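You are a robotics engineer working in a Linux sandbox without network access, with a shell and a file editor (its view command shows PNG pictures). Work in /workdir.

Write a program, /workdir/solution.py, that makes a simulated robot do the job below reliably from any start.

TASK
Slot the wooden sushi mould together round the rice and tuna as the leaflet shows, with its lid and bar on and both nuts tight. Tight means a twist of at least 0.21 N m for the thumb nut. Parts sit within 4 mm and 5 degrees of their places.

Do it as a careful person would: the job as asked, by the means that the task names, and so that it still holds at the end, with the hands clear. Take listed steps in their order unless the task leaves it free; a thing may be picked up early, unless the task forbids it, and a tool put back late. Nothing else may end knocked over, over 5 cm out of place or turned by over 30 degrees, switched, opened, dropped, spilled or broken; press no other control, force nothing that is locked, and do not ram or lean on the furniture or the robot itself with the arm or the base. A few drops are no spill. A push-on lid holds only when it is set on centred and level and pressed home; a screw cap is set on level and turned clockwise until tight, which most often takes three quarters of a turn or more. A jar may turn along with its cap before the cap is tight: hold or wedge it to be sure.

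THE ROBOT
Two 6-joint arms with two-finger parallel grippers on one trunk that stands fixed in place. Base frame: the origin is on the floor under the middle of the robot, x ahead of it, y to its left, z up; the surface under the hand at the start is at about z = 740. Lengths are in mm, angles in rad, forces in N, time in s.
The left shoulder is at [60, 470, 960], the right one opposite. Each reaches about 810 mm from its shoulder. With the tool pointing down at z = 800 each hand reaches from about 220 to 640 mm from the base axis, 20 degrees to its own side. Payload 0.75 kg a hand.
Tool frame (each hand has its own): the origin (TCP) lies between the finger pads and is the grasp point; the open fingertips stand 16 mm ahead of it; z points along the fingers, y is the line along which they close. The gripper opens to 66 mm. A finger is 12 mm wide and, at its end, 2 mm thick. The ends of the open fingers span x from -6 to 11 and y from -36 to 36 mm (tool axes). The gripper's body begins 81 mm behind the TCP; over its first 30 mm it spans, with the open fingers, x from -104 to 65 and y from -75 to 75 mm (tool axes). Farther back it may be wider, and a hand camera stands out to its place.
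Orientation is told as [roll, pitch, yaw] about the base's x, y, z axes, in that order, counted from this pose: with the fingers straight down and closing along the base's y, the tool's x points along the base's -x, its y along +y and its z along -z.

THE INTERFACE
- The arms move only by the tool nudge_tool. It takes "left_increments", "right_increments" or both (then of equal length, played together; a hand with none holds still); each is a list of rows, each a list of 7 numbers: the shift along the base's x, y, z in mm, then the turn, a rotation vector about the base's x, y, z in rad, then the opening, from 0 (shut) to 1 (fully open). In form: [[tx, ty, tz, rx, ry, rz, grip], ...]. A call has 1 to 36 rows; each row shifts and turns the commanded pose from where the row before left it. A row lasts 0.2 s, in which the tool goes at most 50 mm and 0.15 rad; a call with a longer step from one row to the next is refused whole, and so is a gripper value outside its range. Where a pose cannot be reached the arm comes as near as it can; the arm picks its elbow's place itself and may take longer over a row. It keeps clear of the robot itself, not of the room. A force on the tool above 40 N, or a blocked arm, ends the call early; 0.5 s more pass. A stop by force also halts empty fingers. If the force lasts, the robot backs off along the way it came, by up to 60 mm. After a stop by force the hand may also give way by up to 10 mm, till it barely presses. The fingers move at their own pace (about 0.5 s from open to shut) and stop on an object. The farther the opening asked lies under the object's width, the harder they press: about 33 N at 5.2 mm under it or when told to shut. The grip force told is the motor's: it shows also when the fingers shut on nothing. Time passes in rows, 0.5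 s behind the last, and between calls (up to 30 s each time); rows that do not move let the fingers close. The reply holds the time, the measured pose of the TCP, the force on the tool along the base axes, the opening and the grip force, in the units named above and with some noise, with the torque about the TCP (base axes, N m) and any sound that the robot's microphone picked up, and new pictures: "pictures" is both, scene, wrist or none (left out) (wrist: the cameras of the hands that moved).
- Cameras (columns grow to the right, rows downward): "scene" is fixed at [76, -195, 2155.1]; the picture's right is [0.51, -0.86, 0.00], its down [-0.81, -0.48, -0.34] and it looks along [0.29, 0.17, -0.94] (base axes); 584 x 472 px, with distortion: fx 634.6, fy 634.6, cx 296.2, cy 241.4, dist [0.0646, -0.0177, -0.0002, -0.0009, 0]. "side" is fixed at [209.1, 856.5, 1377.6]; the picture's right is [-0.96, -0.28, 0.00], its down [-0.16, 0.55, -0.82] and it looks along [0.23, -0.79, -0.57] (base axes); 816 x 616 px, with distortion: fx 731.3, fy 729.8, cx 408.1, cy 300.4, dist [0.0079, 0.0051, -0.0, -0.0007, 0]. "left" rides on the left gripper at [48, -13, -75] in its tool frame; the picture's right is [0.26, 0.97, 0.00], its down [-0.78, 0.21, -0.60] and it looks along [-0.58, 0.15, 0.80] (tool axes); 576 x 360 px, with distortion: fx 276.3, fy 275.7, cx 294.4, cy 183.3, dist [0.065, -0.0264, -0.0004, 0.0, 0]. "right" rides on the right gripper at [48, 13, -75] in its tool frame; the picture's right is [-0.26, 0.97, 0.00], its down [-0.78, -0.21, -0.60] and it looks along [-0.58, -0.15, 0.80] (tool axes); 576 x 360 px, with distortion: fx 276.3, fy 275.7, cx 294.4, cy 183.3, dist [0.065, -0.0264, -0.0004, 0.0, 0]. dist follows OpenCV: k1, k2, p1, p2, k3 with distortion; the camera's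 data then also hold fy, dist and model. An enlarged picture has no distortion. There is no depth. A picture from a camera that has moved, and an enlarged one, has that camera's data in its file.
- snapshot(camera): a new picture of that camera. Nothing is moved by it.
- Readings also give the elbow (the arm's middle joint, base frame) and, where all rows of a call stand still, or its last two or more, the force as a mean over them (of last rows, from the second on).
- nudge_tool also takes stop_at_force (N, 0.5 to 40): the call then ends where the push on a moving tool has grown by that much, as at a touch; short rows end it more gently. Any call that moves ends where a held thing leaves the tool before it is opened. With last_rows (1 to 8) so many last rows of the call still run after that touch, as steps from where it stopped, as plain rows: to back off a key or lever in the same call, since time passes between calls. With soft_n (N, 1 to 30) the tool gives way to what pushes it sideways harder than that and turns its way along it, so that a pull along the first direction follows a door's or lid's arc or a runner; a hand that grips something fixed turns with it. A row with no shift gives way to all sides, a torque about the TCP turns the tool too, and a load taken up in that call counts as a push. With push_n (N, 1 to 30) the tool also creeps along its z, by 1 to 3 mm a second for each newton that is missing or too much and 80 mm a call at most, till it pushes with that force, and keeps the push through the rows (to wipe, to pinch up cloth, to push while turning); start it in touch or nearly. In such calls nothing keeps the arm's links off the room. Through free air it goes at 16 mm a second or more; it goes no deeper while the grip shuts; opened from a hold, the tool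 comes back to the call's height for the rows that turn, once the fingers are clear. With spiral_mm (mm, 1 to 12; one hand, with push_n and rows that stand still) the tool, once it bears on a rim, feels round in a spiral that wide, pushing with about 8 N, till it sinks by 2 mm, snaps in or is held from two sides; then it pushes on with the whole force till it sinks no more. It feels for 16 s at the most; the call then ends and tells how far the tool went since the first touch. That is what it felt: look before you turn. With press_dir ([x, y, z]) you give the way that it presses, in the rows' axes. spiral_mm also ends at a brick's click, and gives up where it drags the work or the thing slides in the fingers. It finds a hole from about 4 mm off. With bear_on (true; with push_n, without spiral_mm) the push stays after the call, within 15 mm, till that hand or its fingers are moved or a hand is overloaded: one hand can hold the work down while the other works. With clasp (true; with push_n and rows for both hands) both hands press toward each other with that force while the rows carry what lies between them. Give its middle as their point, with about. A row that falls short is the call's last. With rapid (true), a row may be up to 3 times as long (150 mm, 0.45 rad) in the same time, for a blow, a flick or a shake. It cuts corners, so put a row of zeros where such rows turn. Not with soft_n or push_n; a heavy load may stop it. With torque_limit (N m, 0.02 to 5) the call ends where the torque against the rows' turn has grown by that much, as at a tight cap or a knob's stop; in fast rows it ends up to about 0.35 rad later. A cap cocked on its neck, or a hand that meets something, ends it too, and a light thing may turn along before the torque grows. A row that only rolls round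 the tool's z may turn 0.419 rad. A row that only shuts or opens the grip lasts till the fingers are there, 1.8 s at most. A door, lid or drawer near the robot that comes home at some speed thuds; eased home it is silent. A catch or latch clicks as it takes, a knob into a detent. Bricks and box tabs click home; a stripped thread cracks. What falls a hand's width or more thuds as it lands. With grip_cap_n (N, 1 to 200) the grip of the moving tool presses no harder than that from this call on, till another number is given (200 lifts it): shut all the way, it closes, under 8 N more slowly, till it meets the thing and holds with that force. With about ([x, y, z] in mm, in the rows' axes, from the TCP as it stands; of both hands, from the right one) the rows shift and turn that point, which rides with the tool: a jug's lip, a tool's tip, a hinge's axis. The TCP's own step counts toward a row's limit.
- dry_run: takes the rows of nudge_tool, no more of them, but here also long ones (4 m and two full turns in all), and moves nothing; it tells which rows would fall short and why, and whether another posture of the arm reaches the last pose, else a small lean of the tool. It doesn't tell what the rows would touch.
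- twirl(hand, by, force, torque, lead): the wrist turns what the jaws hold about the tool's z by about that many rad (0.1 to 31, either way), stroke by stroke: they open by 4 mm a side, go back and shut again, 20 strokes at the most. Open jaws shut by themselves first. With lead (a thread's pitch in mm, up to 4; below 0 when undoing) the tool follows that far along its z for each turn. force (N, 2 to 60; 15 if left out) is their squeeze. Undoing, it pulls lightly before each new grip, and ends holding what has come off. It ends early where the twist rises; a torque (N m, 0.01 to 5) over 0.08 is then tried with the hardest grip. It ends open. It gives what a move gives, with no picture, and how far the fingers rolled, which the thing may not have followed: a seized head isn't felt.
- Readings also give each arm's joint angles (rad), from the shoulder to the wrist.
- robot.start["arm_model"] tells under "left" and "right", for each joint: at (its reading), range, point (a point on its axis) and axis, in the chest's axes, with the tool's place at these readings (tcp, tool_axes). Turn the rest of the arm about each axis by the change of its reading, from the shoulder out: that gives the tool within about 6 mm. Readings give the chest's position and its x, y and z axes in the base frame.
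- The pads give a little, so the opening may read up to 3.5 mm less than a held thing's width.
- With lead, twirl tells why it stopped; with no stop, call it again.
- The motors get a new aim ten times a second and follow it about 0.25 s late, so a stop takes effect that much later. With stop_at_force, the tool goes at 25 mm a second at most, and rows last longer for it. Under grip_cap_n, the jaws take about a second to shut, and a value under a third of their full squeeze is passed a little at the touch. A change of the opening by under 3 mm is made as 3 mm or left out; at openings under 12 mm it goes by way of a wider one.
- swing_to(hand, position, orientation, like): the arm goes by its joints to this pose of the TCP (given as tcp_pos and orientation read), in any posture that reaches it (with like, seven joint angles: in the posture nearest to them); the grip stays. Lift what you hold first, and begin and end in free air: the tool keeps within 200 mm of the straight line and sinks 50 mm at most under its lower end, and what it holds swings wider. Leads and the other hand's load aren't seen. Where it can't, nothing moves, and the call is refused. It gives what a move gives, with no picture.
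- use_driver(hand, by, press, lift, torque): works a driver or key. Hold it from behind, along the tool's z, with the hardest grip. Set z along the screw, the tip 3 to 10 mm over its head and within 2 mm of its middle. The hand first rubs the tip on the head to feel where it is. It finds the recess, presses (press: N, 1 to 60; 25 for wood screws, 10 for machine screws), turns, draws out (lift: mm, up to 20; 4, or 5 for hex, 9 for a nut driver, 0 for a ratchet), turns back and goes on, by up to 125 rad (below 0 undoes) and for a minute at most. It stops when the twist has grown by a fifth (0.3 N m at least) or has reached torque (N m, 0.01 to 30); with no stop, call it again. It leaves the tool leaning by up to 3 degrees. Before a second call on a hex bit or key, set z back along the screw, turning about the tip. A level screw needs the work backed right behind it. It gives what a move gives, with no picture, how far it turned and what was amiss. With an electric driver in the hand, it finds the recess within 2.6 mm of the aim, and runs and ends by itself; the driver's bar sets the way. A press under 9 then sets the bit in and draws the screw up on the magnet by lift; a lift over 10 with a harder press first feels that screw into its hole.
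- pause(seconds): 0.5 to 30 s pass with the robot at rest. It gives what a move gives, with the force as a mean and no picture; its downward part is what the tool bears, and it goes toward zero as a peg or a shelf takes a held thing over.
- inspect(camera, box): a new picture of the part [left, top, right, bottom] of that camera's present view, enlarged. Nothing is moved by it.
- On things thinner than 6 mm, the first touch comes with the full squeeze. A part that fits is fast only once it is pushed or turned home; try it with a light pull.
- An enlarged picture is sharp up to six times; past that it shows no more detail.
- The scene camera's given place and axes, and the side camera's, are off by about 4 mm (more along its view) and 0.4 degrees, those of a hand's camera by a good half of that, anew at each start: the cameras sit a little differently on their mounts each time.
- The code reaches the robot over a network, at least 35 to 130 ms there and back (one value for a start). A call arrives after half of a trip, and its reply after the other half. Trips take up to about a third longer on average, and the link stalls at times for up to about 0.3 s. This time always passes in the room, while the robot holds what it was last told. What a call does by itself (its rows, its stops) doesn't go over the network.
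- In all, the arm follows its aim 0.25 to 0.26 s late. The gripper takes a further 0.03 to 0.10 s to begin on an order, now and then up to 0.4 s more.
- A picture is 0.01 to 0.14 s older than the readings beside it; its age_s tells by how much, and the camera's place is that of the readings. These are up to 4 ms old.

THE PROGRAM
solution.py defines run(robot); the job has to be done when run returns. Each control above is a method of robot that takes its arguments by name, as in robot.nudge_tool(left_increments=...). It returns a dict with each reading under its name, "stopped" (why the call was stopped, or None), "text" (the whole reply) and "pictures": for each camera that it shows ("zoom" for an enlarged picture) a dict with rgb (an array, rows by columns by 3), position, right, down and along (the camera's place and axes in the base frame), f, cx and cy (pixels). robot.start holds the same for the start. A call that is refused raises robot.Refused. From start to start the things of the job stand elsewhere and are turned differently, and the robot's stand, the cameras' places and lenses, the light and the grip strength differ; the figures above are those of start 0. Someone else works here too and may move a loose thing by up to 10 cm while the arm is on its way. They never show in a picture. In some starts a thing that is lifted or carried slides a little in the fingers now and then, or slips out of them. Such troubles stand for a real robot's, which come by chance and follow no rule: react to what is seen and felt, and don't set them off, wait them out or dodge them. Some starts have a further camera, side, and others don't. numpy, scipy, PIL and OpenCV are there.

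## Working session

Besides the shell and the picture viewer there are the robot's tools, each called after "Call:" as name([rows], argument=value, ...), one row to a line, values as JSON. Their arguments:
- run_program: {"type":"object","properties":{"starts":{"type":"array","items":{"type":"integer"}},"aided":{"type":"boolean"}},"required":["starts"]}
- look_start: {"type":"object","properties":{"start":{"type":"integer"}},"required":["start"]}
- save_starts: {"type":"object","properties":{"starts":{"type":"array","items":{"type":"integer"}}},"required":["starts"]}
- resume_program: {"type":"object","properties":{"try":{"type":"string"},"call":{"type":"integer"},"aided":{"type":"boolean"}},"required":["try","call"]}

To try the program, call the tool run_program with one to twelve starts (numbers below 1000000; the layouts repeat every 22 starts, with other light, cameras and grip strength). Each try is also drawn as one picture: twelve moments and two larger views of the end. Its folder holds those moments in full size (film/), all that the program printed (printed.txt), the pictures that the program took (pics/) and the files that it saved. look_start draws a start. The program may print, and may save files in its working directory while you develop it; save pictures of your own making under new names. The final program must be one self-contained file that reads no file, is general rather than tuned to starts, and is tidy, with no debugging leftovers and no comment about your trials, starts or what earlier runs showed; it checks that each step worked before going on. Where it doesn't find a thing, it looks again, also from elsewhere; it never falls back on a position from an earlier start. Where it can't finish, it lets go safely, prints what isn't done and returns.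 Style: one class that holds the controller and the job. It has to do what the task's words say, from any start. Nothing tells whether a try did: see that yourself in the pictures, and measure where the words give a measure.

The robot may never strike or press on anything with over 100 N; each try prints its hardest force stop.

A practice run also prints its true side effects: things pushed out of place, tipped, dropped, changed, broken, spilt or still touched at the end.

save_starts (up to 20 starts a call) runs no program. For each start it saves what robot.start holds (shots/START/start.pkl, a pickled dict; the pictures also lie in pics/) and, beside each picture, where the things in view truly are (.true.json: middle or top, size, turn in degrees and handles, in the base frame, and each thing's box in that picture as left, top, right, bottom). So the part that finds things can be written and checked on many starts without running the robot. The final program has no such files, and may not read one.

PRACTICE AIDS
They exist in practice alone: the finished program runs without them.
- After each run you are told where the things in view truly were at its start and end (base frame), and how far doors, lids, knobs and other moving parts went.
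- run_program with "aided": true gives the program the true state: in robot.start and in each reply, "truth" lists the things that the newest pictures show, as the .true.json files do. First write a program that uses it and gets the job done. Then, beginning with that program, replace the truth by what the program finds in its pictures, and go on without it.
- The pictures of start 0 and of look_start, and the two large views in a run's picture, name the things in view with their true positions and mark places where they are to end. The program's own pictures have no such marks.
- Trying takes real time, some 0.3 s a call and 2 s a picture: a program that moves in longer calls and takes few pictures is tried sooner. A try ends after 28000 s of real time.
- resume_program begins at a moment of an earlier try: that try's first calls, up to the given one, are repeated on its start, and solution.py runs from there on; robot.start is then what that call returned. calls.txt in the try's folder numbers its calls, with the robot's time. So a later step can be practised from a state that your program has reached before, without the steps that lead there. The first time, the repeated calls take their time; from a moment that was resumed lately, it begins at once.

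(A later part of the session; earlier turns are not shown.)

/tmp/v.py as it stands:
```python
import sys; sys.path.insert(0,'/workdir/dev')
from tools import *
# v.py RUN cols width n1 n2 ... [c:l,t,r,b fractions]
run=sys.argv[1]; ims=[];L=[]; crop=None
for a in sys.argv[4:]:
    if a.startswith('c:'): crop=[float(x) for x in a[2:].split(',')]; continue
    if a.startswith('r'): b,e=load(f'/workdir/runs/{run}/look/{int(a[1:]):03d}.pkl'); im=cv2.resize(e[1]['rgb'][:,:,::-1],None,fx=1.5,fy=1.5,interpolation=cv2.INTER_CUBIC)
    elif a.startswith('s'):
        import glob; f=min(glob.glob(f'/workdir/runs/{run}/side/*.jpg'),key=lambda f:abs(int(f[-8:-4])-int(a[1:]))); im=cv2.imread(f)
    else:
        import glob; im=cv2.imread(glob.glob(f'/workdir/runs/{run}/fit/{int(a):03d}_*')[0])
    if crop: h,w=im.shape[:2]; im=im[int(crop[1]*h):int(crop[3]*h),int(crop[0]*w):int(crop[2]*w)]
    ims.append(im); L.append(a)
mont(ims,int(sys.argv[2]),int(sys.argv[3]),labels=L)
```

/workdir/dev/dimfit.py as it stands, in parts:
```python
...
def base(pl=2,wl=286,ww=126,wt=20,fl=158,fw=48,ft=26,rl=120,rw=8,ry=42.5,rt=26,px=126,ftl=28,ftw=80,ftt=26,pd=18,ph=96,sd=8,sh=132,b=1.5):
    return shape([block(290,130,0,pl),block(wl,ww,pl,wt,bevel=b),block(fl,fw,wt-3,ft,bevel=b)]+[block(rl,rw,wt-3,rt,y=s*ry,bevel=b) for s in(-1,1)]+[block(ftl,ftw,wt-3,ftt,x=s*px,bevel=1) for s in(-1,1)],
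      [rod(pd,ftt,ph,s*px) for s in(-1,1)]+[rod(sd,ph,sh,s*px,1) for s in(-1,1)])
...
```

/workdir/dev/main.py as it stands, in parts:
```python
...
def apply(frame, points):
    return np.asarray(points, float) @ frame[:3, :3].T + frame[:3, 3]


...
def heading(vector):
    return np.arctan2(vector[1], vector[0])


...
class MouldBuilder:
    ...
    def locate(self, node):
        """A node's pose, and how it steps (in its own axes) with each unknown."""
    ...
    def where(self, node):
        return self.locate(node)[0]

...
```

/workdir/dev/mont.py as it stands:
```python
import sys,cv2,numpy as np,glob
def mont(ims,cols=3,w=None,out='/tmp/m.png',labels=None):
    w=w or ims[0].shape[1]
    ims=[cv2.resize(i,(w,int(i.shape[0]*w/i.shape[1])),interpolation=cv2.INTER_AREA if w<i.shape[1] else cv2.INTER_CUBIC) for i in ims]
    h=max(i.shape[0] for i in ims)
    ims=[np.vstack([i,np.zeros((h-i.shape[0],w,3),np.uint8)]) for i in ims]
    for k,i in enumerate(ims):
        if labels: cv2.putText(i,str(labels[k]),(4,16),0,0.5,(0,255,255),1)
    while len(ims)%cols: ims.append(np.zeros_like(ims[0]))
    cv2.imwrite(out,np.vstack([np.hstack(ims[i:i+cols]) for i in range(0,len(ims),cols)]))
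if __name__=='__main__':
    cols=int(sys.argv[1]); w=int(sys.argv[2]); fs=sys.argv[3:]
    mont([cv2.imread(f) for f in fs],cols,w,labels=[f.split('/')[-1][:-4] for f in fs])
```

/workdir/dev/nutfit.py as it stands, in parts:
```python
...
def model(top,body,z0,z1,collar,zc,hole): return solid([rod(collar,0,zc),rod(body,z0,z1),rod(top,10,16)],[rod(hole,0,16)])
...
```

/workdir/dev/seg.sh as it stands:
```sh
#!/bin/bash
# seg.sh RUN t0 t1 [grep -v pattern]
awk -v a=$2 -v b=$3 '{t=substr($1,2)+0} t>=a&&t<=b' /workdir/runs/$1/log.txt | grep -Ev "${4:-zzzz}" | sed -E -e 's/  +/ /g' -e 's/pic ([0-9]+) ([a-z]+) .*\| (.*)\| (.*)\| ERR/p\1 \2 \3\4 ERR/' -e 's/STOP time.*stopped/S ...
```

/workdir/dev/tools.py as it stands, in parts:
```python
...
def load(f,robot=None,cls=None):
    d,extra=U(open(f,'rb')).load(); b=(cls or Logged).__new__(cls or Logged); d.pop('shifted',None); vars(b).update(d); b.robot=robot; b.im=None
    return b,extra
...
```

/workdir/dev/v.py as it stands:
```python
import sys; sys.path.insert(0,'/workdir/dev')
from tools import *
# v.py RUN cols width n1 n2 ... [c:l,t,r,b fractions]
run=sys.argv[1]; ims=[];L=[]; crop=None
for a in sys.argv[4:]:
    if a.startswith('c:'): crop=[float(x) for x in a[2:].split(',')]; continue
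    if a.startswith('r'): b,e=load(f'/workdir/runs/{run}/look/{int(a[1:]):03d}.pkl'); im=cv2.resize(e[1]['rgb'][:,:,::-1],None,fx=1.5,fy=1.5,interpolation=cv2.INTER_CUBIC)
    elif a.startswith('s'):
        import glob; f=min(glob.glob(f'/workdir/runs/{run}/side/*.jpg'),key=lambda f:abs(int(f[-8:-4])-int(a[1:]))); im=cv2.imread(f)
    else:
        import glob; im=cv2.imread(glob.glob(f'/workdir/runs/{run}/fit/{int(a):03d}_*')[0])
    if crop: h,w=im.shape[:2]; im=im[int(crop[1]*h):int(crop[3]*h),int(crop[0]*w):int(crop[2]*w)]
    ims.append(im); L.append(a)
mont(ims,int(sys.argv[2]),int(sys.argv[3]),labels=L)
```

```bash
cd /workdir; grep -n "SETBACK\|STOP\|MARK\|FINISH\|PLAN\|PRESSED\|RELEASED" runs/029_start9/log.txt | cut -c1-220
```

```text
99:[96] STOP stopped in row 4 (right hand): the held thing left the tool; the commanded pose is now the measured one [] [10.8, 0.0] []
149:[212] MARK ready call 124
150:[212] PLAN rice left cost 0.1 direct [ 1.4  0.  25.5] pitch -0.15 roll 0 lie 0
183:[262]   RELEASED rice True [-0.5 -0.1  0.8 -0.5  0.1 -0.3]
184:[262] FINISH rice True [0.6 0.6 1.1]
185:[262] MARK seat0 call 158
186:[262] PLAN tuna left cost 0.0 direct [-3.8  0.  18.2] pitch 0.0 roll 0 lie 0
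216:[300]   RELEASED tuna True [-1.6 -0.9  0.2 -0.8  0.9 -0.1]
217:[300] FINISH tuna True [1.6 1.  1. ]
218:[300] MARK seat1 call 187
219:[300] PLAN tuna left cost 0.4 direct [ 8.3  0.  17.1] pitch 0.3 roll 0 lie 0
254:[346]   RELEASED tuna True [-0.2 -1.   1.6  0.2 -0.1 -0.1]
255:[346] FINISH tuna True [0.3 1.1 1.8]
256:[346] MARK seat2 call 221
257:[346] PLAN long wall right cost 0.0 direct [ 3.8  0.  55.7] pitch 0.0 roll 0 lie 0
303:[419]   RELEASED long wall True [-1.2  0.5  1.3  0.1  1.   0. ]
310:[437]   PRESSED long wall True [-0.1  0.4  0.1  0.5  0.3  0.1]
311:[437] FINISH long wall True [0.2 0.7 0.7]
312:[437] MARK seat3 call 276
313:[437] PLAN long wall right cost 0.0 direct [ 3.8  0.  55.7] pitch 0.0 roll 0 lie 0
334:[474] STOP stopped in row 7 (right hand): the held thing left the tool; the commanded pose is now the measured one [] [65.8, 0.0] [('long wall', array([315.2, -28.1, 810.8]))]
335:[474] SETBACK the long wall has slipped from the fingers
336:[474] MARK setback0 call 300
348:[490] MARK ready call 314
357:[520]   PRESSED long wall True [ -1.2  -9.2   7.6 -18.7   0.5   0.8]
364:[540]   PRESSED long wall True [ -1.8  -8.2   7.4 -19.5  -0.   -0.4]
371:[559]   PRESSED long wall True [ -1.9  -7.3   7.  -18.7   0.1  -0.3]
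378:[580]   PRESSED long wall True [ -2.   -6.9   7.  -18.5   0.1   0. ]
379:[580] FINISH long wall False [2.1 9.3 9.1]
380:[580] MARK seat4 call 355
381:[580] PLAN long wall right cost 3.0 direct [ 3.8  0.  58.5] pitch 0.0 roll 0.2 lie 0
419:[642]   RELEASED long wall True [ 0.6 -0.3  1.3  0.5 -0.8  0.1]
426:[660]   PRESSED long wall True [-0.  -0.4 -0.8  0.1  0.   0.1]
427:[660] FINISH long wall True [0.  0.6 0.9]
428:[660] MARK seat4 call 405
429:[660] PLAN end wall right cost 0.4 direct [-1.   0.  51.9] pitch -0.3 roll 0 lie 0
474:[716]   RELEASED end wall True [-0.2  2.3 12.7 -0.8 -0.1  0.2]
481:[736]   PRESSED end wall True [ 0.5  1.3  0.6  1.3 -0.4  0.2]
482:[736] FINISH end wall True [1.5 0.5 1.1]
483:[736] MARK seat5 call 459
484:[736] PLAN end wall right cost 1.9 direct [-10.3   0.   48.6] pitch 0.45 roll 0 lie 0
535:[827]   RELEASED end wall True [ 0.3  2.4 12.   1.6 -0.4 -0.7]
543:[846]   PRESSED end wall True [ 0.3  2.8  1.2  3.3 -0.3 -0.2]
551:[865]   PRESSED end wall True [ 3.   4.4  7.1  5.8  1.9 -0.2]
559:[885]   PRESSED end wall True [ 0.4  0.3  1.2  0.7 -0.2  0. ]
566:[905]   PRESSED end wall True [ 0.6  0.3  3.8  1.9 -0.5 -1. ]
567:[905] FINISH end wall False [2.3 0.7 4.5]
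568:[905] MARK seat6 call 549
569:[905] SETBACK no hand can take the end wall
570:[905] MARK setback1 call 549
580:[935] MARK ready call 560
581:[935] SETBACK no hand can take the end wall
582:[935] MARK setback2 call 560
591:[935] MARK ready call 567
592:[935] SETBACK no hand can take the end wall
593:[935] MARK setback3 call 567
601:[935] MARK ready call 574
602:[935] SETBACK no hand can take the end wall
603:[935] MARK setback4 call 574
611:[935] MARK ready call 581
612:[935] SETBACK no hand can take the end wall
613:[935] MARK setback5 call 581
```

```bash
cd /workdir; bash dev/seg.sh 029_start9 660 910 "close_in|travel" 170
```

```text
[660] p164 left bas64/553 bas63/553  ERR[-0.7 -0.1 -0. ] yaw 0.1 tilt 0.2/0
[660] p165 left lon61/139 lon63/139  ERR[ 0.6 0.4 -0.3] yaw 0.2 tilt 0.1/0
[660] p166 right lon65/72 lon62/72  ERR[ 0.5 0.1 -0.7] yaw 0.2 tilt 0.1/0
[660] PRESSED long wall True [-0. -0.4 -0.8 0.1 0. 0.1]
[660] FINISH long wall True [0. 0.6 0.9]
[660] MARK seat4 call 405
[660] PLAN end wall right cost 0.4 direct [-1. 0. 51.9] pitch -0.3 roll 0 lie 0
[665] p167 right end66/52 end61/52  ERR[2.2 0.9 0.8] yaw 0.2 tilt 0.4/0
[671] p168 right end55/79 end65/79  ERR[2.2 0.9 0.8] yaw 0.3 tilt 0.4/0
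[674] p169 right end72/133 end69/133  ERR[2.2 0.9 0.8] yaw 0.3 tilt 0.4/0
[678] p170 right end71/131 end63/131  ERR[2.2 0.9 0.8] yaw 0.3 tilt 0.4/0
[683] p171 right end60/67 end65/67  ERR[2.6 1.3 0.7] yaw 0.6 tilt 0.1/0
[683] hold [np.True_] 10.8 [ 2. -0. -51.9 -0. -17. 0. ]
[683] pic 172 right boa85/56 bas29/34 bar68/26 lid55/28 end58/67 end68/117 | boa82/56 bar66/26 lid54/28 end58/67 end66/117 |
[687] p173 left bas63/748 bas62/748  ERR[-0.1 0.2 0. ] yaw 0.1 tilt 0.2/0
[687] p174 right end61/63 end72/63  ERR[ 1.6 -0.5 1. ] yaw -0.3 tilt 0.6/1
[687] p175 left end72/152 end74/152  ERR[ 1.6 -0.5 1.1] yaw -0.5 tilt 0.6/1
[687] hold [np.True_, np.True_] 10.8 [ 1.6 0. -51.6 -0.3 -17. -0.3]
[691] p176 right end57/61 end66/61  ERR[ 2.1 -0.2 0.6] yaw 0.3 tilt 0.4/1
[691] p177 left end73/214 end70/214  ERR[ 2. -0.1 1.4] yaw 0.2 tilt 0.4/1
[691] hold [np.True_, np.True_] 10.8 [ 1.6 0.1 -51.6 -0.3 -16.9 -0.4]
[691] align 0 [1. 0.1 1.9] [1.1 0.1 1.6]
[695] p178 right end57/61 end69/61  ERR[ 1.9 -0.5 0.6] yaw -0.1 tilt 0.3/1
[695] p179 left end76/218 end75/218  ERR[ 2. -0.5 0.6] yaw -0.1 tilt 0.3/1
[695] hold [np.True_, np.True_] 10.8 [ 1.5 0.1 -51.6 -0.3 -17. -0.4]
[695] align 1 [0.8 0.3 0.3] [0.7 0.2 0.4]
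[697] lower 49 [-0.3 1.1 1.2] [0.5 1.1 1.2] [1.0, 1.5, 3.2]
[698] lower 45 [0.4 1.1 0.9] [0.5 1.1 0.9] [-0.1, -1.3, 5.3]
[699] lower 40 [0.4 0.9 1.6] [0.8 1. 1.7] [-1.6, -2.0, 5.5]
[700] lower 35 [ 0.6 -1. 1.7] [0.8 1. 1.8] [1.8, 1.8, 5.5]
[702] lower 31 [ 0.7 -1.4 0.2] [0.9 1.5 0.3] [1.2, 0.1, 7.8]
[703] lower 26 [ 0.5 -1.2 -0.2] [0.7 1.3 0.4] [0.7, 1.0, 6.5]
[704] lower 21 [ 0.3 -0.5 2.3] [0.7 0.6 2.4] [1.3, 0.7, 8.2]
[704] lower 21 [ 0.3 -0.5 2.3] [0.7 0.6 2.4] [1.3, 0.7, 8.2]
[708] lower 21 [ 0.5 -0.4 -2. ] [0.8 0.5 2.2] [7.7, 9.8, -3.9]
[710] lower 17 [ 0.5 -0.8 1.9] [0.8 0.8 2.1] [2.4, 2.6, 6.9]
[711] lower 12 [ 0.6 -1. 0.6] [0.7 1. 0.7] [1.4, 0.3, 6.6]
[711] p180 left bas52/681 bas50/681  ERR[ 0.3 0.1 -0. ] yaw 0.1 tilt 0.2/0
[711] p181 right end62/54 end70/54  ERR[1.6 0.2 1.2] yaw 0.2 tilt 0.3/0
[711] p182 left end75/127 end74/127  ERR[1.7 0.2 1.3] yaw 0.2 tilt 0.2/0
[711] hold [np.True_, np.True_] 10.8 [ 1.3 0.1 -51.6 -0.3 -16.7 -0.4]
[711] down [ 0.2 -0.5 12.4] [ 0.3 0.6 12.5] bottom 12.0
[711] excess -0.37
[711] excess -0.37
[711] excess -0.37
[716] p183 left end75/148 end69/148  ERR[ 1.9 -1.7 2.1] yaw 0.5 tilt 0.5/0
[716] p184 right end82/60 end71/60  ERR[ 1.5 -2.7 1.6] yaw 0.4 tilt 0.9/0
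[716] RELEASED end wall True [-0.2 2.3 12.7 -0.8 -0.1 0.2]
[727] press 5 [ -0.4 2.4 -13. ] [1.8, 1.2, 17.2]
[731] press [ -0.5 2. -12.7] [2.6, 5.3, 1.4]
[736] p185 left bas57/703 bas56/703  ERR[-0.2 -3.4 -0. ] yaw 0.1 tilt 0.2/0
[736] p186 left end72/156 end69/156  ERR[ 0.4 -1.9 -0.6] yaw -0.2 tilt 0.2/0
[736] p187 right end75/57 end57/57  ERR[ 0.8 -0.7 0.5] yaw 0.2 tilt 1.3/0
[736] PRESSED end wall True [ 0.5 1.3 0.6 1.3 -0.4 0.2]
[736] FINISH end wall True [1.5 0.5 1.1]
[736] MARK seat5 call 459
[736] PLAN end wall right cost 1.9 direct [-10.3 0. 48.6] pitch 0.45 roll 0 lie 0
[752] p188 right end63/85 end55/85  ERR[0.9 0.9 0.9] yaw 0.3 tilt 0.9/0
[758] p189 right end67/90 end69/90  ERR[0.9 1. 0.9] yaw 0.3 tilt 0.9/0
[761] p190 right end67/103 end65/103  ERR[0.9 1. 0.9] yaw 0.3 tilt 0.9/0
[765] p191 right end66/110 end66/110  ERR[0.9 1. 0.9] yaw 0.3 tilt 0.9/0
[770] p192 right end63/67 end70/67  ERR[1.1 1.2 1.3] yaw -0.0 tilt 0.6/1
[770] hold [np.True_] 10.8 [ 9.6 -0. -47.5 -40.1 0. 175.4]
[770] pic 193 right boa82/35 bas45/21 end67/67 |
[781] p194 left bas60/730 bas59/730  ERR[-0.1 -0. -0. ] yaw 0.0 tilt 0.2/0
[781] p195 right end57/69 end67/69  ERR[-0.7 0.6 1.8] yaw 0.5 tilt 1.0/1
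[781] p196 left end74/130 end65/130  ERR[-0.4 0.6 1.6] yaw 0.5 tilt 0.9/1
[781] hold [np.True_, np.True_] 10.8 [ 9.9 -0.1 -47.8 -40.6 0.3 175.3]
[785] p197 right end62/69 end69/69  ERR[-0.5 0.7 0.9] yaw 0.6 tilt 0.4/1
[785] p198 left end75/158 end73/158  ERR[-0.5 0.7 1.1] yaw 0.5 tilt 0.4/1
[785] hold [np.True_, np.True_] 10.8 [ 10. -0.1 -47.8 -40.5 0.4 175.3]
[785] align 0 [0.8 0.6 2.8] [0.8 0.5 3.2]
[792] p199 right end62/69 end66/69  ERR[-0.8 0.8 0.8] yaw -0.0 tilt 0.2/0
[792] p200 left end75/156 end76/156  ERR[-0.7 0.7 0.8] yaw 0.0 tilt 0.3/0
[792] hold [np.True_, np.True_] 10.8 [ 10. -0.1 -47.9 -40.5 0.4 175.3]
[792] align 2 [0.4 0.6 0.7] [0.4 0.6 0.8]
[794] lower 49 [1. 1. 0.3] [1.3 1.1 0.3] [-0.7, -2.2, 2.4]
[795] lower 45 [ 1. -0.2 0.9] [1.5 0.3 1.1] [-0.1, 2.0, 5.5]
[796] lower 40 [ 1.4 -0.6 2.9] [1.6 0.7 3.1] [-0.9, 0.3, 4.9]
[796] lower 40 [ 1.4 -0.6 2.9] [1.6 0.7 3.1] [-0.9, 0.3, 4.9]
[801] lower 40 [ 1.4 -0.4 -2.1] [1.6 0.5 2.3] [3.6, 15.9, -2.0]
[802] lower 36 [ 1.6 -1. 1.6] [2.2 1.2 1.8] [0.2, 2.8, 4.4]
[803] lower 31 [ 1.5 -0.9 2.6] [1.8 0.9 2.7] [0.5, 2.1, 6.1]
[803] lower 31 [ 1.5 -0.9 2.6] [1.8 0.9 2.7] [0.5, 2.1, 6.1]
[808] lower 31 [ 1.1 -0.6 -0.8] [1.7 0.7 0.9] [2.7, 10.6, -1.6]
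[809] lower 27 [ 1.4 -0.9 3.2] [1.6 1. 3.4] [-0.8, 0.3, 5.3]
[809] lower 27 [ 1.4 -0.9 3.2] [1.6 1. 3.4] [-0.8, 0.3, 5.3]
[814] lower 27 [-0.2 0.5 -1.6] [0.6 0.6 1.7] [2.8, 6.9, -4.2]
[814] lower 22 [-0.1 -0.1 1.6] [0.2 0.3 1.9] [0.9, 0.7, 4.0]
[816] lower 17 [ 0.1 -0.6 3.5] [0.3 0.8 3.9] [0.0, 2.2, 5.4]
[816] lower 17 [ 0.1 -0.6 3.5] [0.3 0.8 3.9] [0.0, 2.2, 5.4]
[820] lower 17 [ 0.1 -0.5 -1.2] [0.4 0.6 1.2] [3.1, 10.1, -1.8]
[821] lower 13 [ 0.3 -0.3 0.4] [0.7 0.4 0.6] [-0.1, 0.5, 4.3]
[821] p201 left bas65/690 bas63/690  ERR[-0.1 -0.2 0. ] yaw 0.0 tilt 0.2/0
[821] p202 right end66/59 end81/59  ERR[-0.6 0.6 0.2] yaw -0.3 tilt 0.7/1
[821] p203 left end74/108 end72/108  ERR[-0.4 0.6 0.3] yaw -0.3 tilt 0.8/1
[821] hold [np.True_, np.True_] 10.8 [ 10.1 -0.2 -48. -40.4 0.4 175.3]
[821] down [ 0.6 -0.6 13.2] [ 1.1 0.7 13.6] bottom 12.7
[821] excess -0.43
[821] excess -0.43
[821] excess -0.43
[827] p204 left end73/127 end69/127  ERR[-0.2 2.6 -0.2] yaw -0.0 tilt 1.5/2
[827] p205 right end69/116 end49/116  ERR[-0.7 1.7 -0.9] yaw 0.2 tilt 1.7/2
[827] RELEASED end wall True [ 0.3 2.4 12. 1.6 -0.4 -0.7]
[838] press 5 [ -1.2 1. -11.3] [-0.5, -2.3, 7.0]
[842] press [ 0.2 2.5 -11.5] [3.1, 8.9, -0.2]
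[846] p206 left bas67/690 bas67/690  ERR[0.3 2.8 0. ] yaw 0.7 tilt 0.2/0
[846] p207 left end68/149 end69/149  ERR[1.2 1.9 2.2] yaw 0.5 tilt 0.1/0
[846] SHIFTED right end wall [-1.3 0.9 -0.8 3.3 -0.4 -0.1]
[846] p208 right end56/123 end77/123  ERR[-0.3 1.4 1.2] yaw 0.4 tilt 3.3/0
[846] PRESSED end wall True [ 0.3 2.8 1.2 3.3 -0.3 -0.2]
[856] press 9 [ 0.7 3.8 -0.1] [-0.3, -0.9, 12.3]
[861] press [0.9 4.8 0. ] [3.5, 10.9, 5.1]
[865] p209 left bas66/669 bas67/669  ERR[0. 0.4 0. ] yaw 0.3 tilt 0.2/0
[865] p210 left end78/155 end70/155  ERR[0.4 1.4 1.6] yaw -0.3 tilt 0.6/0
[865] SHIFTED right end wall [1.9 2.8 5.6 5.3 1.6 0.4]
[865] p211 right end56/124 end72/124  ERR[3.1 1.8 7.1] yaw 0.2 tilt 6.1/0
[865] PRESSED end wall True [ 3. 4.4 7.1 5.8 1.9 -0.2]
[876] press 13 [ 1.2 3.6 -7.1] [0.8, 2.7, 15.7]
[880] press [ 0.9 3.9 -7.2] [5.3, 12.6, 4.0]
[885] p212 left bas67/703 bas68/703  ERR[-0.3 0.1 -0. ] yaw 0.2 tilt 0.2/0
[885] SHIFTED left end wall [-1.4 -3.6 -5.1 -5.5 -2. 0.4]
[885] p213 left end52/163 end74/163  ERR[0.7 1.1 1.8] yaw 0.4 tilt 0.5/1
[885] p214 right end82/74 end71/74  ERR[-0.4 0. 1.3] yaw 0.2 tilt 0.8/1
[885] PRESSED end wall True [ 0.4 0.3 1.2 0.7 -0.2 0. ]
[896] press 17 [ 2.1 5.1 -0.4] [-2.0, -1.7, 18.8]
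[901] press [ 1.9 7.1 -3.5] [3.6, 14.3, 5.4]
[905] p215 left bas50/685 bas51/685  ERR[ 0.2 -0.6 0. ] yaw 0.0 tilt 0.2/0
[905] p216 left end77/148 end75/148  ERR[ 0.1 0.7 -0. ] yaw 0.0 tilt 2.0/2
[905] p217 right end74/93 end63/93  ERR[-0. 0.5 -0.2] yaw 0.0 tilt 2.1/2
[905] PRESSED end wall True [ 0.6 0.3 3.8 1.9 -0.5 -1. ]
[905] FINISH end wall False [2.3 0.7 4.5]
[905] MARK seat6 call 549
[905] SETBACK no hand can take the end wall
[905] MARK setback1 call 549
```

```bash
cd /workdir; cat dev/track.py; ls runs/029_start9/side; python dev/track.py 029_start9 wall | tail -40
```

```text
import sys; sys.path.insert(0,'/workdir/dev')
from tools import *
import glob,re
# track.py RUN name : true place of a part in the base's frame over time
run,name=sys.argv[1:3]; last=None
marks=[(float(m[1]),m[2]) for m in re.finditer(r'\[(\d+)\] +(RELEASED \w+|PRESSED \w+)',open(f'/workdir/runs/{run}/log.txt').read())]
for f in sorted(glob.glob(f'/workdir/runs/{run}/look/*.pkl')):
    b,e=load(f); T=b.reply.get('truth') or []
    B=[t for t in T if t['name']=='mould base']
    if not B: continue
    F=inverse(pose(B[0]['centre'],Z*np.radians(B[0]['yaw'])))
    P=sorted([apply(F,t['centre']) for t in T if KIND.get(t['name'])==name and norm(apply(F,t['centre'])[:2])<140],key=lambda p:p[0])
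    if not P: continue
    c=np.concatenate(P)
    if last is None or len(c)!=len(last) or np.abs(c-last).max()>1.1:
        print(f[-7:-4],round(b.reply['time']),c,[m for t,m in marks if t<=b.reply['time']+.6][-1:]); last=c
0257.jpg
0295.jpg
0341.jpg
0413.jpg
0637.jpg
0711.jpg
0821.jpg
```

```bash
cd /workdir; python dev/v.py 029_start9 3 1500 207 208 210 211 213 214 r216 r217 s821; python dev/track.py 029_start9 "end wall" | tail; python dev/track.py 029_start9 "long wall" | tail
```

```text
178 695 [86. -2. 32.] ['PRESSED long']
180 711 [86. -1. -9.] ['PRESSED long']
185 736 [ 86.  -1. -21.] ['PRESSED end']
194 781 [-89.   0.  63.  86.  -1. -21.] ['PRESSED end']
197 785 [-85.   0.  35.  86.  -1. -21.] ['PRESSED end']
199 792 [-85.   0.  33.  86.  -1. -21.] ['PRESSED end']
201 821 [-86.   1.  -8.  86.   0. -21.] ['PRESSED end']
204 827 [-86.   -0.5  -8.   86.   -0.5 -21. ] ['RELEASED end']
206 846 [-86.   -0.5 -21.   86.   -0.5 -21. ] ['PRESSED end']
215 905 [-85.    0.5 -17.   87.   -0.5 -20. ] ['PRESSED end']
137 540 [ -0. -31. -21.   2.  31. -15.] ['PRESSED long']
143 580 [ -1. -33. -21.   1.  29. -15.] ['PRESSED long']
150 610 [ -1. -33. -21.   2.  26.  17.] ['PRESSED long']
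152 614 [ -1. -33. -21.   0.  45.  37.] ['PRESSED long']
155 619 [ -1. -33. -21.  -1.  30.  -9.] ['PRESSED long']
159 637 [ -1. -33. -21.  -1.  31. -19.] ['PRESSED long']
164 660 [ -1. -33. -21.   0.  31. -21.] ['PRESSED long']
180 711 [ -0. -31. -21.   0.  30. -21.] ['PRESSED long']
204 827 [  0.5  31.  -21.    0.5 -31.  -21. ] ['RELEASED end']
215 905 [  0.5 -31.  -20.    1.5  31.  -18. ] ['PRESSED end']
```

View /tmp/m.png

```text
read_image /tmp/m.png failed: ret.returncode=1, ret.stderr=b'convert: the picture is 4500x3375 pixels; each side may be at most 4096\n'
```

```bash
cd /workdir; python dev/v.py 029_start9 3 560 207 208 210 211 213 214 r216 r217 s821
```

```text
(no output)
```

View /tmp/m.png

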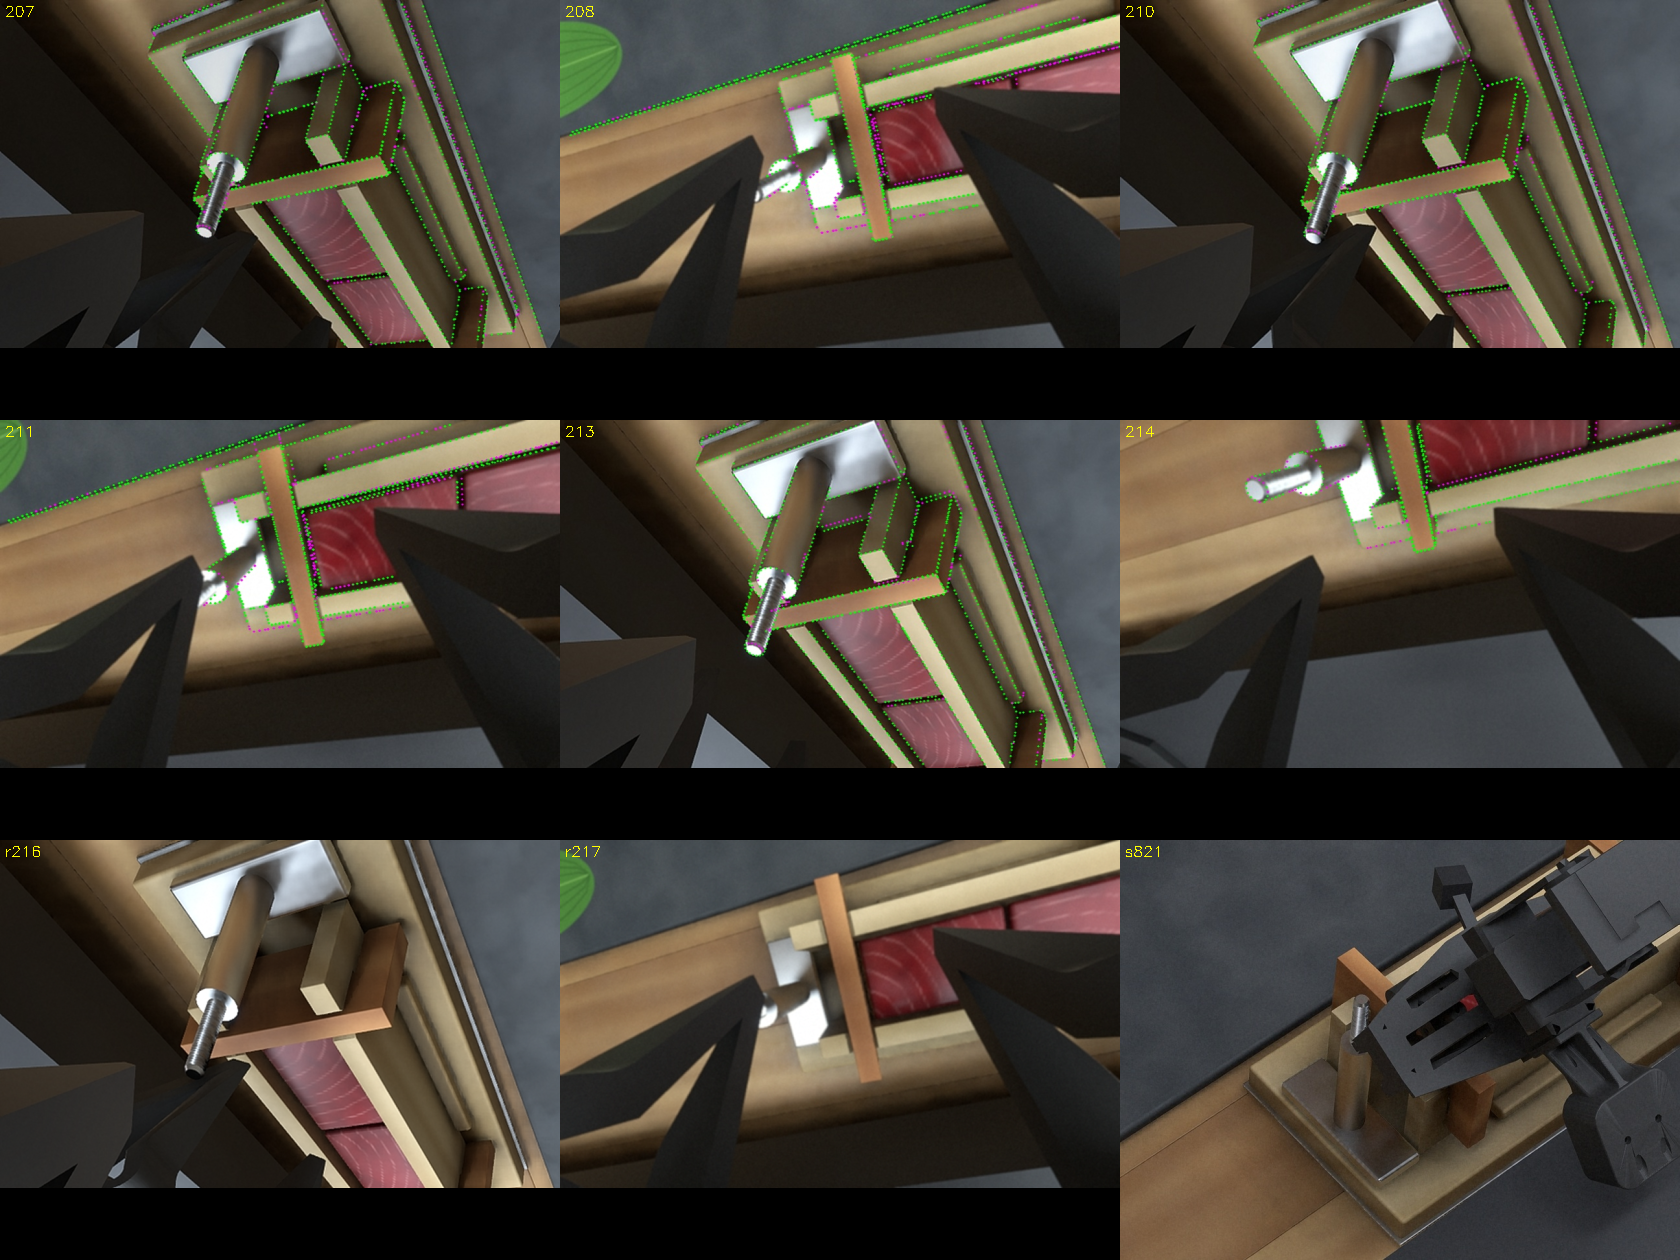

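```bash
cd /workdir; cat > dev/basetrack.py <<'E'
import sys; sys.path.insert(0,'/workdir/dev')
from tools import *
import glob
run=sys.argv[1]; lo,hi=int(sys.argv[2]),int(sys.argv[3]); last=None
for f in sorted(glob.glob(f'/workdir/runs/{run}/look/*.pkl')):
    if not lo<=int(f[-7:-4])<=hi: continue
    b,e=load(f); T=b.reply.get('truth') or []
    B=[t for t in T if t['name']=='mould base']
    c=apply(b.where(b.base),b.base.model.middle)
    s=b.locate(b.base)[1]; d=np.sqrt(np.diag(s@b.doubt@s.T))
    print(f[-7:-4],round(b.reply['time']),e[0],'true',B and (B[0]['centre'],B[0]['yaw']),'est',c,round(np.degrees(heading(b.where(b.base)[:,0])),1),'sd',d[:3])
E
python dev/basetrack.py 029_start9 180 217
```

```text
180 711 left true ([280.0, -30.0, 806.0], -90.0) est [274.3 -28.5 807. ] 90.1 sd [3.6 3.6 1.6]
181 711 right true ([280.0, -30.0, 806.0], -90.0) est [274.6 -28.4 807. ] 90.1 sd [2.5 2.5 1.6]
182 711 left true ([280.0, -30.0, 806.0], -90.0) est [274.6 -28.3 806.9] 90.1 sd [2.5 2.5 1.6]
183 716 left true ([279.0, -33.0, 806.0], -90.0) est [274.7 -28.3 806.9] 90.1 sd [2.5 2.5 1.6]
184 716 right true ([279.0, -33.0, 806.0], -90.0) est [274.6 -28.3 806.9] 90.1 sd [2.5 2.5 1.6]
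185 736 left true ([279.0, -33.0, 806.0], -90.0) est [274.6 -28.4 806.9] 90.1 sd [3.5 3.5 1.6]
186 736 left true ([279.0, -33.0, 806.0], -90.0) est [274.4 -31.8 806.9] 90.1 sd [2.5 2.5 1.6]
187 736 right true ([279.0, -33.0, 806.0], -90.0) est [274.4 -31.9 806.9] 90.0 sd [2.5 2.5 1.6]
188 752 right true ([279.0, -33.0, 806.0], -90.0) est [274.6 -31.7 806.9] 90.0 sd [2.5 2.5 1.6]
189 758 right true ([279.0, -33.0, 806.0], -90.0) est [274.6 -31.7 806.9] 90.0 sd [2.5 2.5 1.6]
190 761 right true ([279.0, -33.0, 806.0], -90.0) est [274.6 -31.7 806.9] 90.0 sd [2.5 2.5 1.6]
191 765 right true ([279.0, -33.0, 806.0], -90.0) est [274.6 -31.7 806.9] 90.0 sd [2.5 2.5 1.6]
192 770 right true ([279.0, -33.0, 806.0], -90.0) est [274.7 -31.7 806.9] 90.0 sd [2.5 2.5 1.6]
193 770 right true ([279.0, -33.0, 806.0], -90.0) est [274.7 -31.6 806.9] 90.0 sd [2.5 2.5 1.6]
194 781 left true ([279.0, -33.0, 806.0], -90.0) est [274.7 -31.6 806.9] 90.0 sd [2.5 2.5 1.6]
195 781 right true ([279.0, -33.0, 806.0], -90.0) est [274.5 -31.6 806.9] 90.0 sd [2.5 2.5 1.6]
196 781 left true ([279.0, -33.0, 806.0], -90.0) est [274.5 -31.7 806.9] 90.0 sd [2.5 2.5 1.6]
197 785 right true ([279.0, -33.0, 806.0], -90.0) est [274.5 -31.6 806.9] 90.0 sd [2.5 2.5 1.6]
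198 785 left true ([279.0, -33.0, 806.0], -90.0) est [274.5 -31.6 806.9] 90.0 sd [2.5 2.5 1.6]
199 792 right true ([279.0, -33.0, 806.0], -90.0) est [274.4 -31.6 806.9] 90.0 sd [2.5 2.5 1.6]
200 792 left true ([279.0, -33.0, 806.0], -90.0) est [274.4 -31.6 806.9] 90.0 sd [2.5 2.5 1.6]
201 821 left true ([279.0, -33.0, 806.0], -90.0) est [274.4 -31.6 806.9] 90.0 sd [5.6 5.6 1.6]
202 821 right true ([279.0, -33.0, 806.0], -90.0) est [274.3 -31.8 806.9] 90.0 sd [2.5 2.5 1.6]
203 821 left true ([279.0, -33.0, 806.0], -90.0) est [274.3 -31.8 806.9] 90.0 sd [2.5 2.5 1.6]
204 827 left true ([280.0, -30.0, 806.0], -91.0) est [274.3 -31.7 806.9] 90.0 sd [2.5 2.5 1.6]
205 827 right true ([280.0, -30.0, 806.0], -91.0) est [274.3 -31.7 806.9] 90.0 sd [2.5 2.5 1.6]
206 846 left true ([280.0, -30.0, 806.0], -91.0) est [274.4 -31.5 807. ] 89.9 sd [3.5 3.5 1.6]
207 846 left true ([280.0, -30.0, 806.0], -91.0) est [274.6 -28.8 807. ] 89.7 sd [2.5 2.5 1.6]
208 846 right true ([280.0, -30.0, 806.0], -91.0) est [274.7 -28.8 807. ] 89.6 sd [2.5 2.5 1.6]
209 865 left true ([280.0, -26.0, 806.0], -91.0) est [274.6 -28.9 807. ] 89.6 sd [3.5 3.5 1.6]
210 865 left true ([280.0, -26.0, 806.0], -91.0) est [274.7 -24.4 807. ] 89.3 sd [2.5 2.5 1.6]
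211 865 right true ([280.0, -26.0, 806.0], -91.0) est [274.8 -24.4 807. ] 89.2 sd [2.5 2.5 1.6]
212 885 left true ([280.0, -26.0, 806.0], -91.0) est [274.8 -24.4 807. ] 89.2 sd [3.5 3.5 1.6]
213 885 left true ([280.0, -26.0, 806.0], -91.0) est [274.5 -24.4 807. ] 89.2 sd [2.5 2.5 1.6]
214 885 right true ([280.0, -26.0, 806.0], -91.0) est [274.6 -24.4 807. ] 89.2 sd [2.5 2.5 1.6]
215 905 left true ([280.0, -24.0, 806.0], -91.0) est [274.6 -24.4 807. ] 89.2 sd [3.5 3.5 1.6]
216 905 left true ([280.0, -24.0, 806.0], -91.0) est [274.8 -23.  807. ] 89.0 sd [2.5 2.5 1.6]
217 905 right true ([280.0, -24.0, 806.0], -91.0) est [274.8 -22.9 807. ] 89.0 sd [2.5 2.5 1.6]
```

```bash
cd /workdir; grep -n "SETBACK\|STOP\|MARK\|FINISH\|PLAN\|PRESSED\|RELEASED\|STROKE\|TIGHT\|SHOVE\|FOUND\|LOST" runs/029_start14/log.txt | cut -c1-170 | sed -n '20,110p'
```

```text
195:[262]   RELEASED tuna True [-0.4 -0.5  0.5 -0.4  1.   0.9]
196:[262] FINISH tuna True [0.8 1.1 1.4]
197:[262] MARK seat1 call 157
198:[262] PLAN tuna left cost 0.6 direct [ 8.3  0.  17.1] pitch 0.3 roll 0 lie 0
230:[305]   RELEASED tuna True [ 0.5 -1.2  0.8 -0.6  0.8  0.4]
231:[305] FINISH tuna True [0.8 1.4 1.6]
232:[305] MARK seat2 call 189
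233:[305] PLAN long wall right cost 0.0 direct [ 3.8  0.  55.7] pitch 0.0 roll 0 lie 0
270:[371]   RELEASED long wall True [-0.3  0.1  4.1 -0.5  0.   0.2]
277:[390]   PRESSED long wall True [-0.1  0.5 -0.2  0.3 -0.2  0.1]
278:[390] FINISH long wall True [0.2 0.7 0.6]
279:[390] MARK seat3 call 239
280:[390] PLAN long wall right cost 0.1 direct [-6.1  0.  55.3] pitch 0.15 roll 0 lie 0
286:[416] STOP stopped in row 7 (right hand): the held thing left the tool; the commanded pose is now the measured one [] [65.9, 0.0] [('long wall', array([ 497.7, -156.8
287:[416] SETBACK the long wall has slipped from the fingers
288:[416] MARK setback0 call 251
289:[416] LOST long wall
303:[435] FOUND long wall scene [ 495.4 -157.8  775.7] support 0.78 up [0.0, 0.0, 1.0]
305:[435] MARK ready call 266
306:[435] PLAN long wall right cost 0.3 direct [-6.1  0.  55.3] pitch 0.15 roll 0 lie 0
347:[502]   RELEASED long wall True [ 0.5  0.   2.6  0.6  0.  -0.3]
354:[520]   PRESSED long wall True [ 0.1 -0.  -0.4  0.5  0.2 -0.2]
355:[520] FINISH long wall True [0.2 0.8 0.8]
356:[520] MARK seat4 call 318
357:[520] PLAN end wall right cost 2.3 direct [-12.    0.   47.3] pitch 0.6 roll 0 lie 0
404:[586]   RELEASED end wall True [-0.3 -0.7 13.  -0.5 -0.9  0. ]
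411:[608]   PRESSED end wall True [-0.2 -0.8  0.5 -0.5  0.2 -0.2]
412:[608] FINISH end wall True [1.  0.2 0.7]
413:[608] MARK seat5 call 372
414:[608] PLAN end wall right cost 7.9 direct [-7.9  0.  53.8] pitch -0.75 roll -0.2 lie 0
463:[685]   RELEASED end wall True [ 1.4  2.2  9.3 -0.2  0.5 -0.7]
471:[705]   PRESSED end wall True [ 0.3  0.3  0.1  0.6  0.7 -0.2]
472:[705] FINISH end wall True [0.5 0.9 0.9]
473:[705] MARK seat6 call 432
474:[705] PLAN lid left cost 1.2 direct [ 8.3  0.  33.6] pitch 0.3 roll 0 lie 0
517:[778]   RELEASED lid True [-1.1  0.1  0.  -0.1 -0.4 -0.2]
518:[778] FINISH lid True [1.4 0.4 0.6]
519:[778] MARK seat7 call 476
520:[778] PLAN bar left cost 10.6 direct [40.3  0.  20.8] pitch 0.45 roll -0.2 lie 0
528:[798] SETBACK the fingers do not get round the bar
529:[798] MARK setback1 call 487
537:[817] MARK ready call 497
538:[817] PLAN bar left cost 10.9 direct [38.3  0.  21.8] pitch 0.3 roll -0.2 lie 0
589:[896]   RELEASED bar True [ 0.2 -0.1  7.3 -1.5 -3.2 -0.1]
596:[916]   PRESSED bar True [ 0.4  0.1 -0.1 -0.1 -0.3  0.2]
597:[916] FINISH bar True [0.5 0.6 0.9]
598:[916] MARK seat8 call 557
599:[916] PLAN nut right cost 0.0 direct [ 0.   0.  19.7] pitch 0.0 roll 0 lie 0
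632:[967]   RELEASED nut True [-0.5 -0.2  1.3  0.3 -0.1  0.2]
637:[991] STROKE 0 0 2.7 29.1 0.01 [2.8, 0.7, 1.6]
640:[1018] STROKE 1 0 2.7 28.5 0.05 [1.0, 0.6, 4.1]
643:[1048] STROKE 2 0 2.7 29.1 0.02 [1.4, -0.5, 3.3]
646:[1075] STROKE 3 0 2.69 29.3 0.02 [0.7, -0.4, 3.3]
649:[1106] STROKE 4 0 2.7 28.7 0.01 [2.1, 1.5, 2.2]
652:[1134] STROKE 5 0 2.69 28.5 0.0 [4.1, 4.1, 3.1]
655:[1160] STROKE 6 0 2.68 29.3 0.12 [1.2, -1.2, 4.5]
658:[1179] STOP stopped in row 6 (right hand): the torque grew by the amount asked; the commanded pose is now the measured one [] [65.9, 28.7] []
659:[1179] STROKE 7 3 -2.21 28.7 0.13 [0.7, 1.4, 0.7]
674:[1210] TIGHT True [-126.3   -0.2  111.1]
675:[1210] FINISH nut True [0.3 0.2 1.1]
676:[1210] MARK seat9 call 668
677:[1210] PLAN nut right cost 6.4 DETOUR [-6.6  0.  18.1] pitch 0.3 roll 0 lie 0
689:[1234] STOP stopped in row 14 (right hand): the held thing left the tool; the commanded pose is now the measured one [] [65.9, 0.0] [('nut', array([ 497. , -101.2,  8
691:[1234] SETBACK the nut has slipped from the fingers
692:[1234] MARK setback2 call 682
693:[1234] LOST nut
707:[1249] FOUND nut scene [ 484.7 -123.2  758.6] support 0.55 up [0.0, -0.0, 1.0]
709:[1249] MARK ready call 690
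710:[1249] PLAN nut right cost 6.1 DETOUR [ 0.3  0.3 19.9] pitch -0.15 roll 0 lie 0
740:[1294]   RELEASED nut True [ 0.4  0.1 -1.7 -0.3  0.5 -0.2]
741:[1294] PLAN nut left cost 0.2 direct [ 0.   0.  19.7] pitch 0.0 roll 0 lie 0
778:[1349]   RELEASED nut True [ 0.1  0.1  0.7  0.  -0.8  0.2]
783:[1369] STROKE 0 0 -2.69 28.5 0.05 [2.1, -3.4, -0.5]
786:[1396] STROKE 1 0 -2.69 28.5 0.09 [2.1, -1.5, 3.5]
790:[1425] STROKE 2 0 -2.69 28.5 0.01 [2.9, -0.9, 3.3]
793:[1452] STROKE 3 0 -2.69 28.5 0.04 [-1.0, 2.3, 1.5]
796:[1479] STROKE 4 0 -2.69 28.5 0.06 [-1.2, 3.4, 0.7]
799:[1505] STROKE 5 0 -2.69 28.5 0.01 [4.4, -4.2, 5.3]
802:[1531] STROKE 6 0 -2.69 28.5 0.08 [-1.6, 1.9, 2.2]
805:[1558] STROKE 7 0 -2.69 28.5 0.06 [-0.1, 1.9, 1.2]
808:[1584] STROKE 8 0 -2.69 28.5 0.03 [0.9, 0.8, 1.3]
811:[1611] STROKE 9 0 -2.69 28.5 0.04 [-0.7, 2.9, 0.7]
814:[1637] STROKE 10 0 -2.69 28.5 0.07 [2.2, -2.8, 3.1]
818:[1667] STROKE 11 0 -2.7 28.5 0.02 [1.3, 0.2, 4.0]
821:[1694] STROKE 12 0 -2.69 28.5 0.05 [-1.1, 2.3, -0.6]
824:[1722] STROKE 13 0 -2.69 28.5 0.05 [0.9, -0.3, 3.0]
827:[1748] STROKE 14 0 -2.69 28.5 0.05 [-0.4, 2.5, 1.3]
830:[1774] STROKE 15 0 -2.69 28.5 0.07 [-0.7, 1.1, 0.5]
833:[1801] STROKE 16 0 -2.69 28.5 0.09 [-1.7, 3.2, -0.3]
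836:[1828] STROKE 17 0 -2.69 28.5 0.01 [-0.2, 2.0, 0.6]
839:[1855] STROKE 18 0 -2.69 28.5 0.04 [-0.2, 1.4, 0.2]
```

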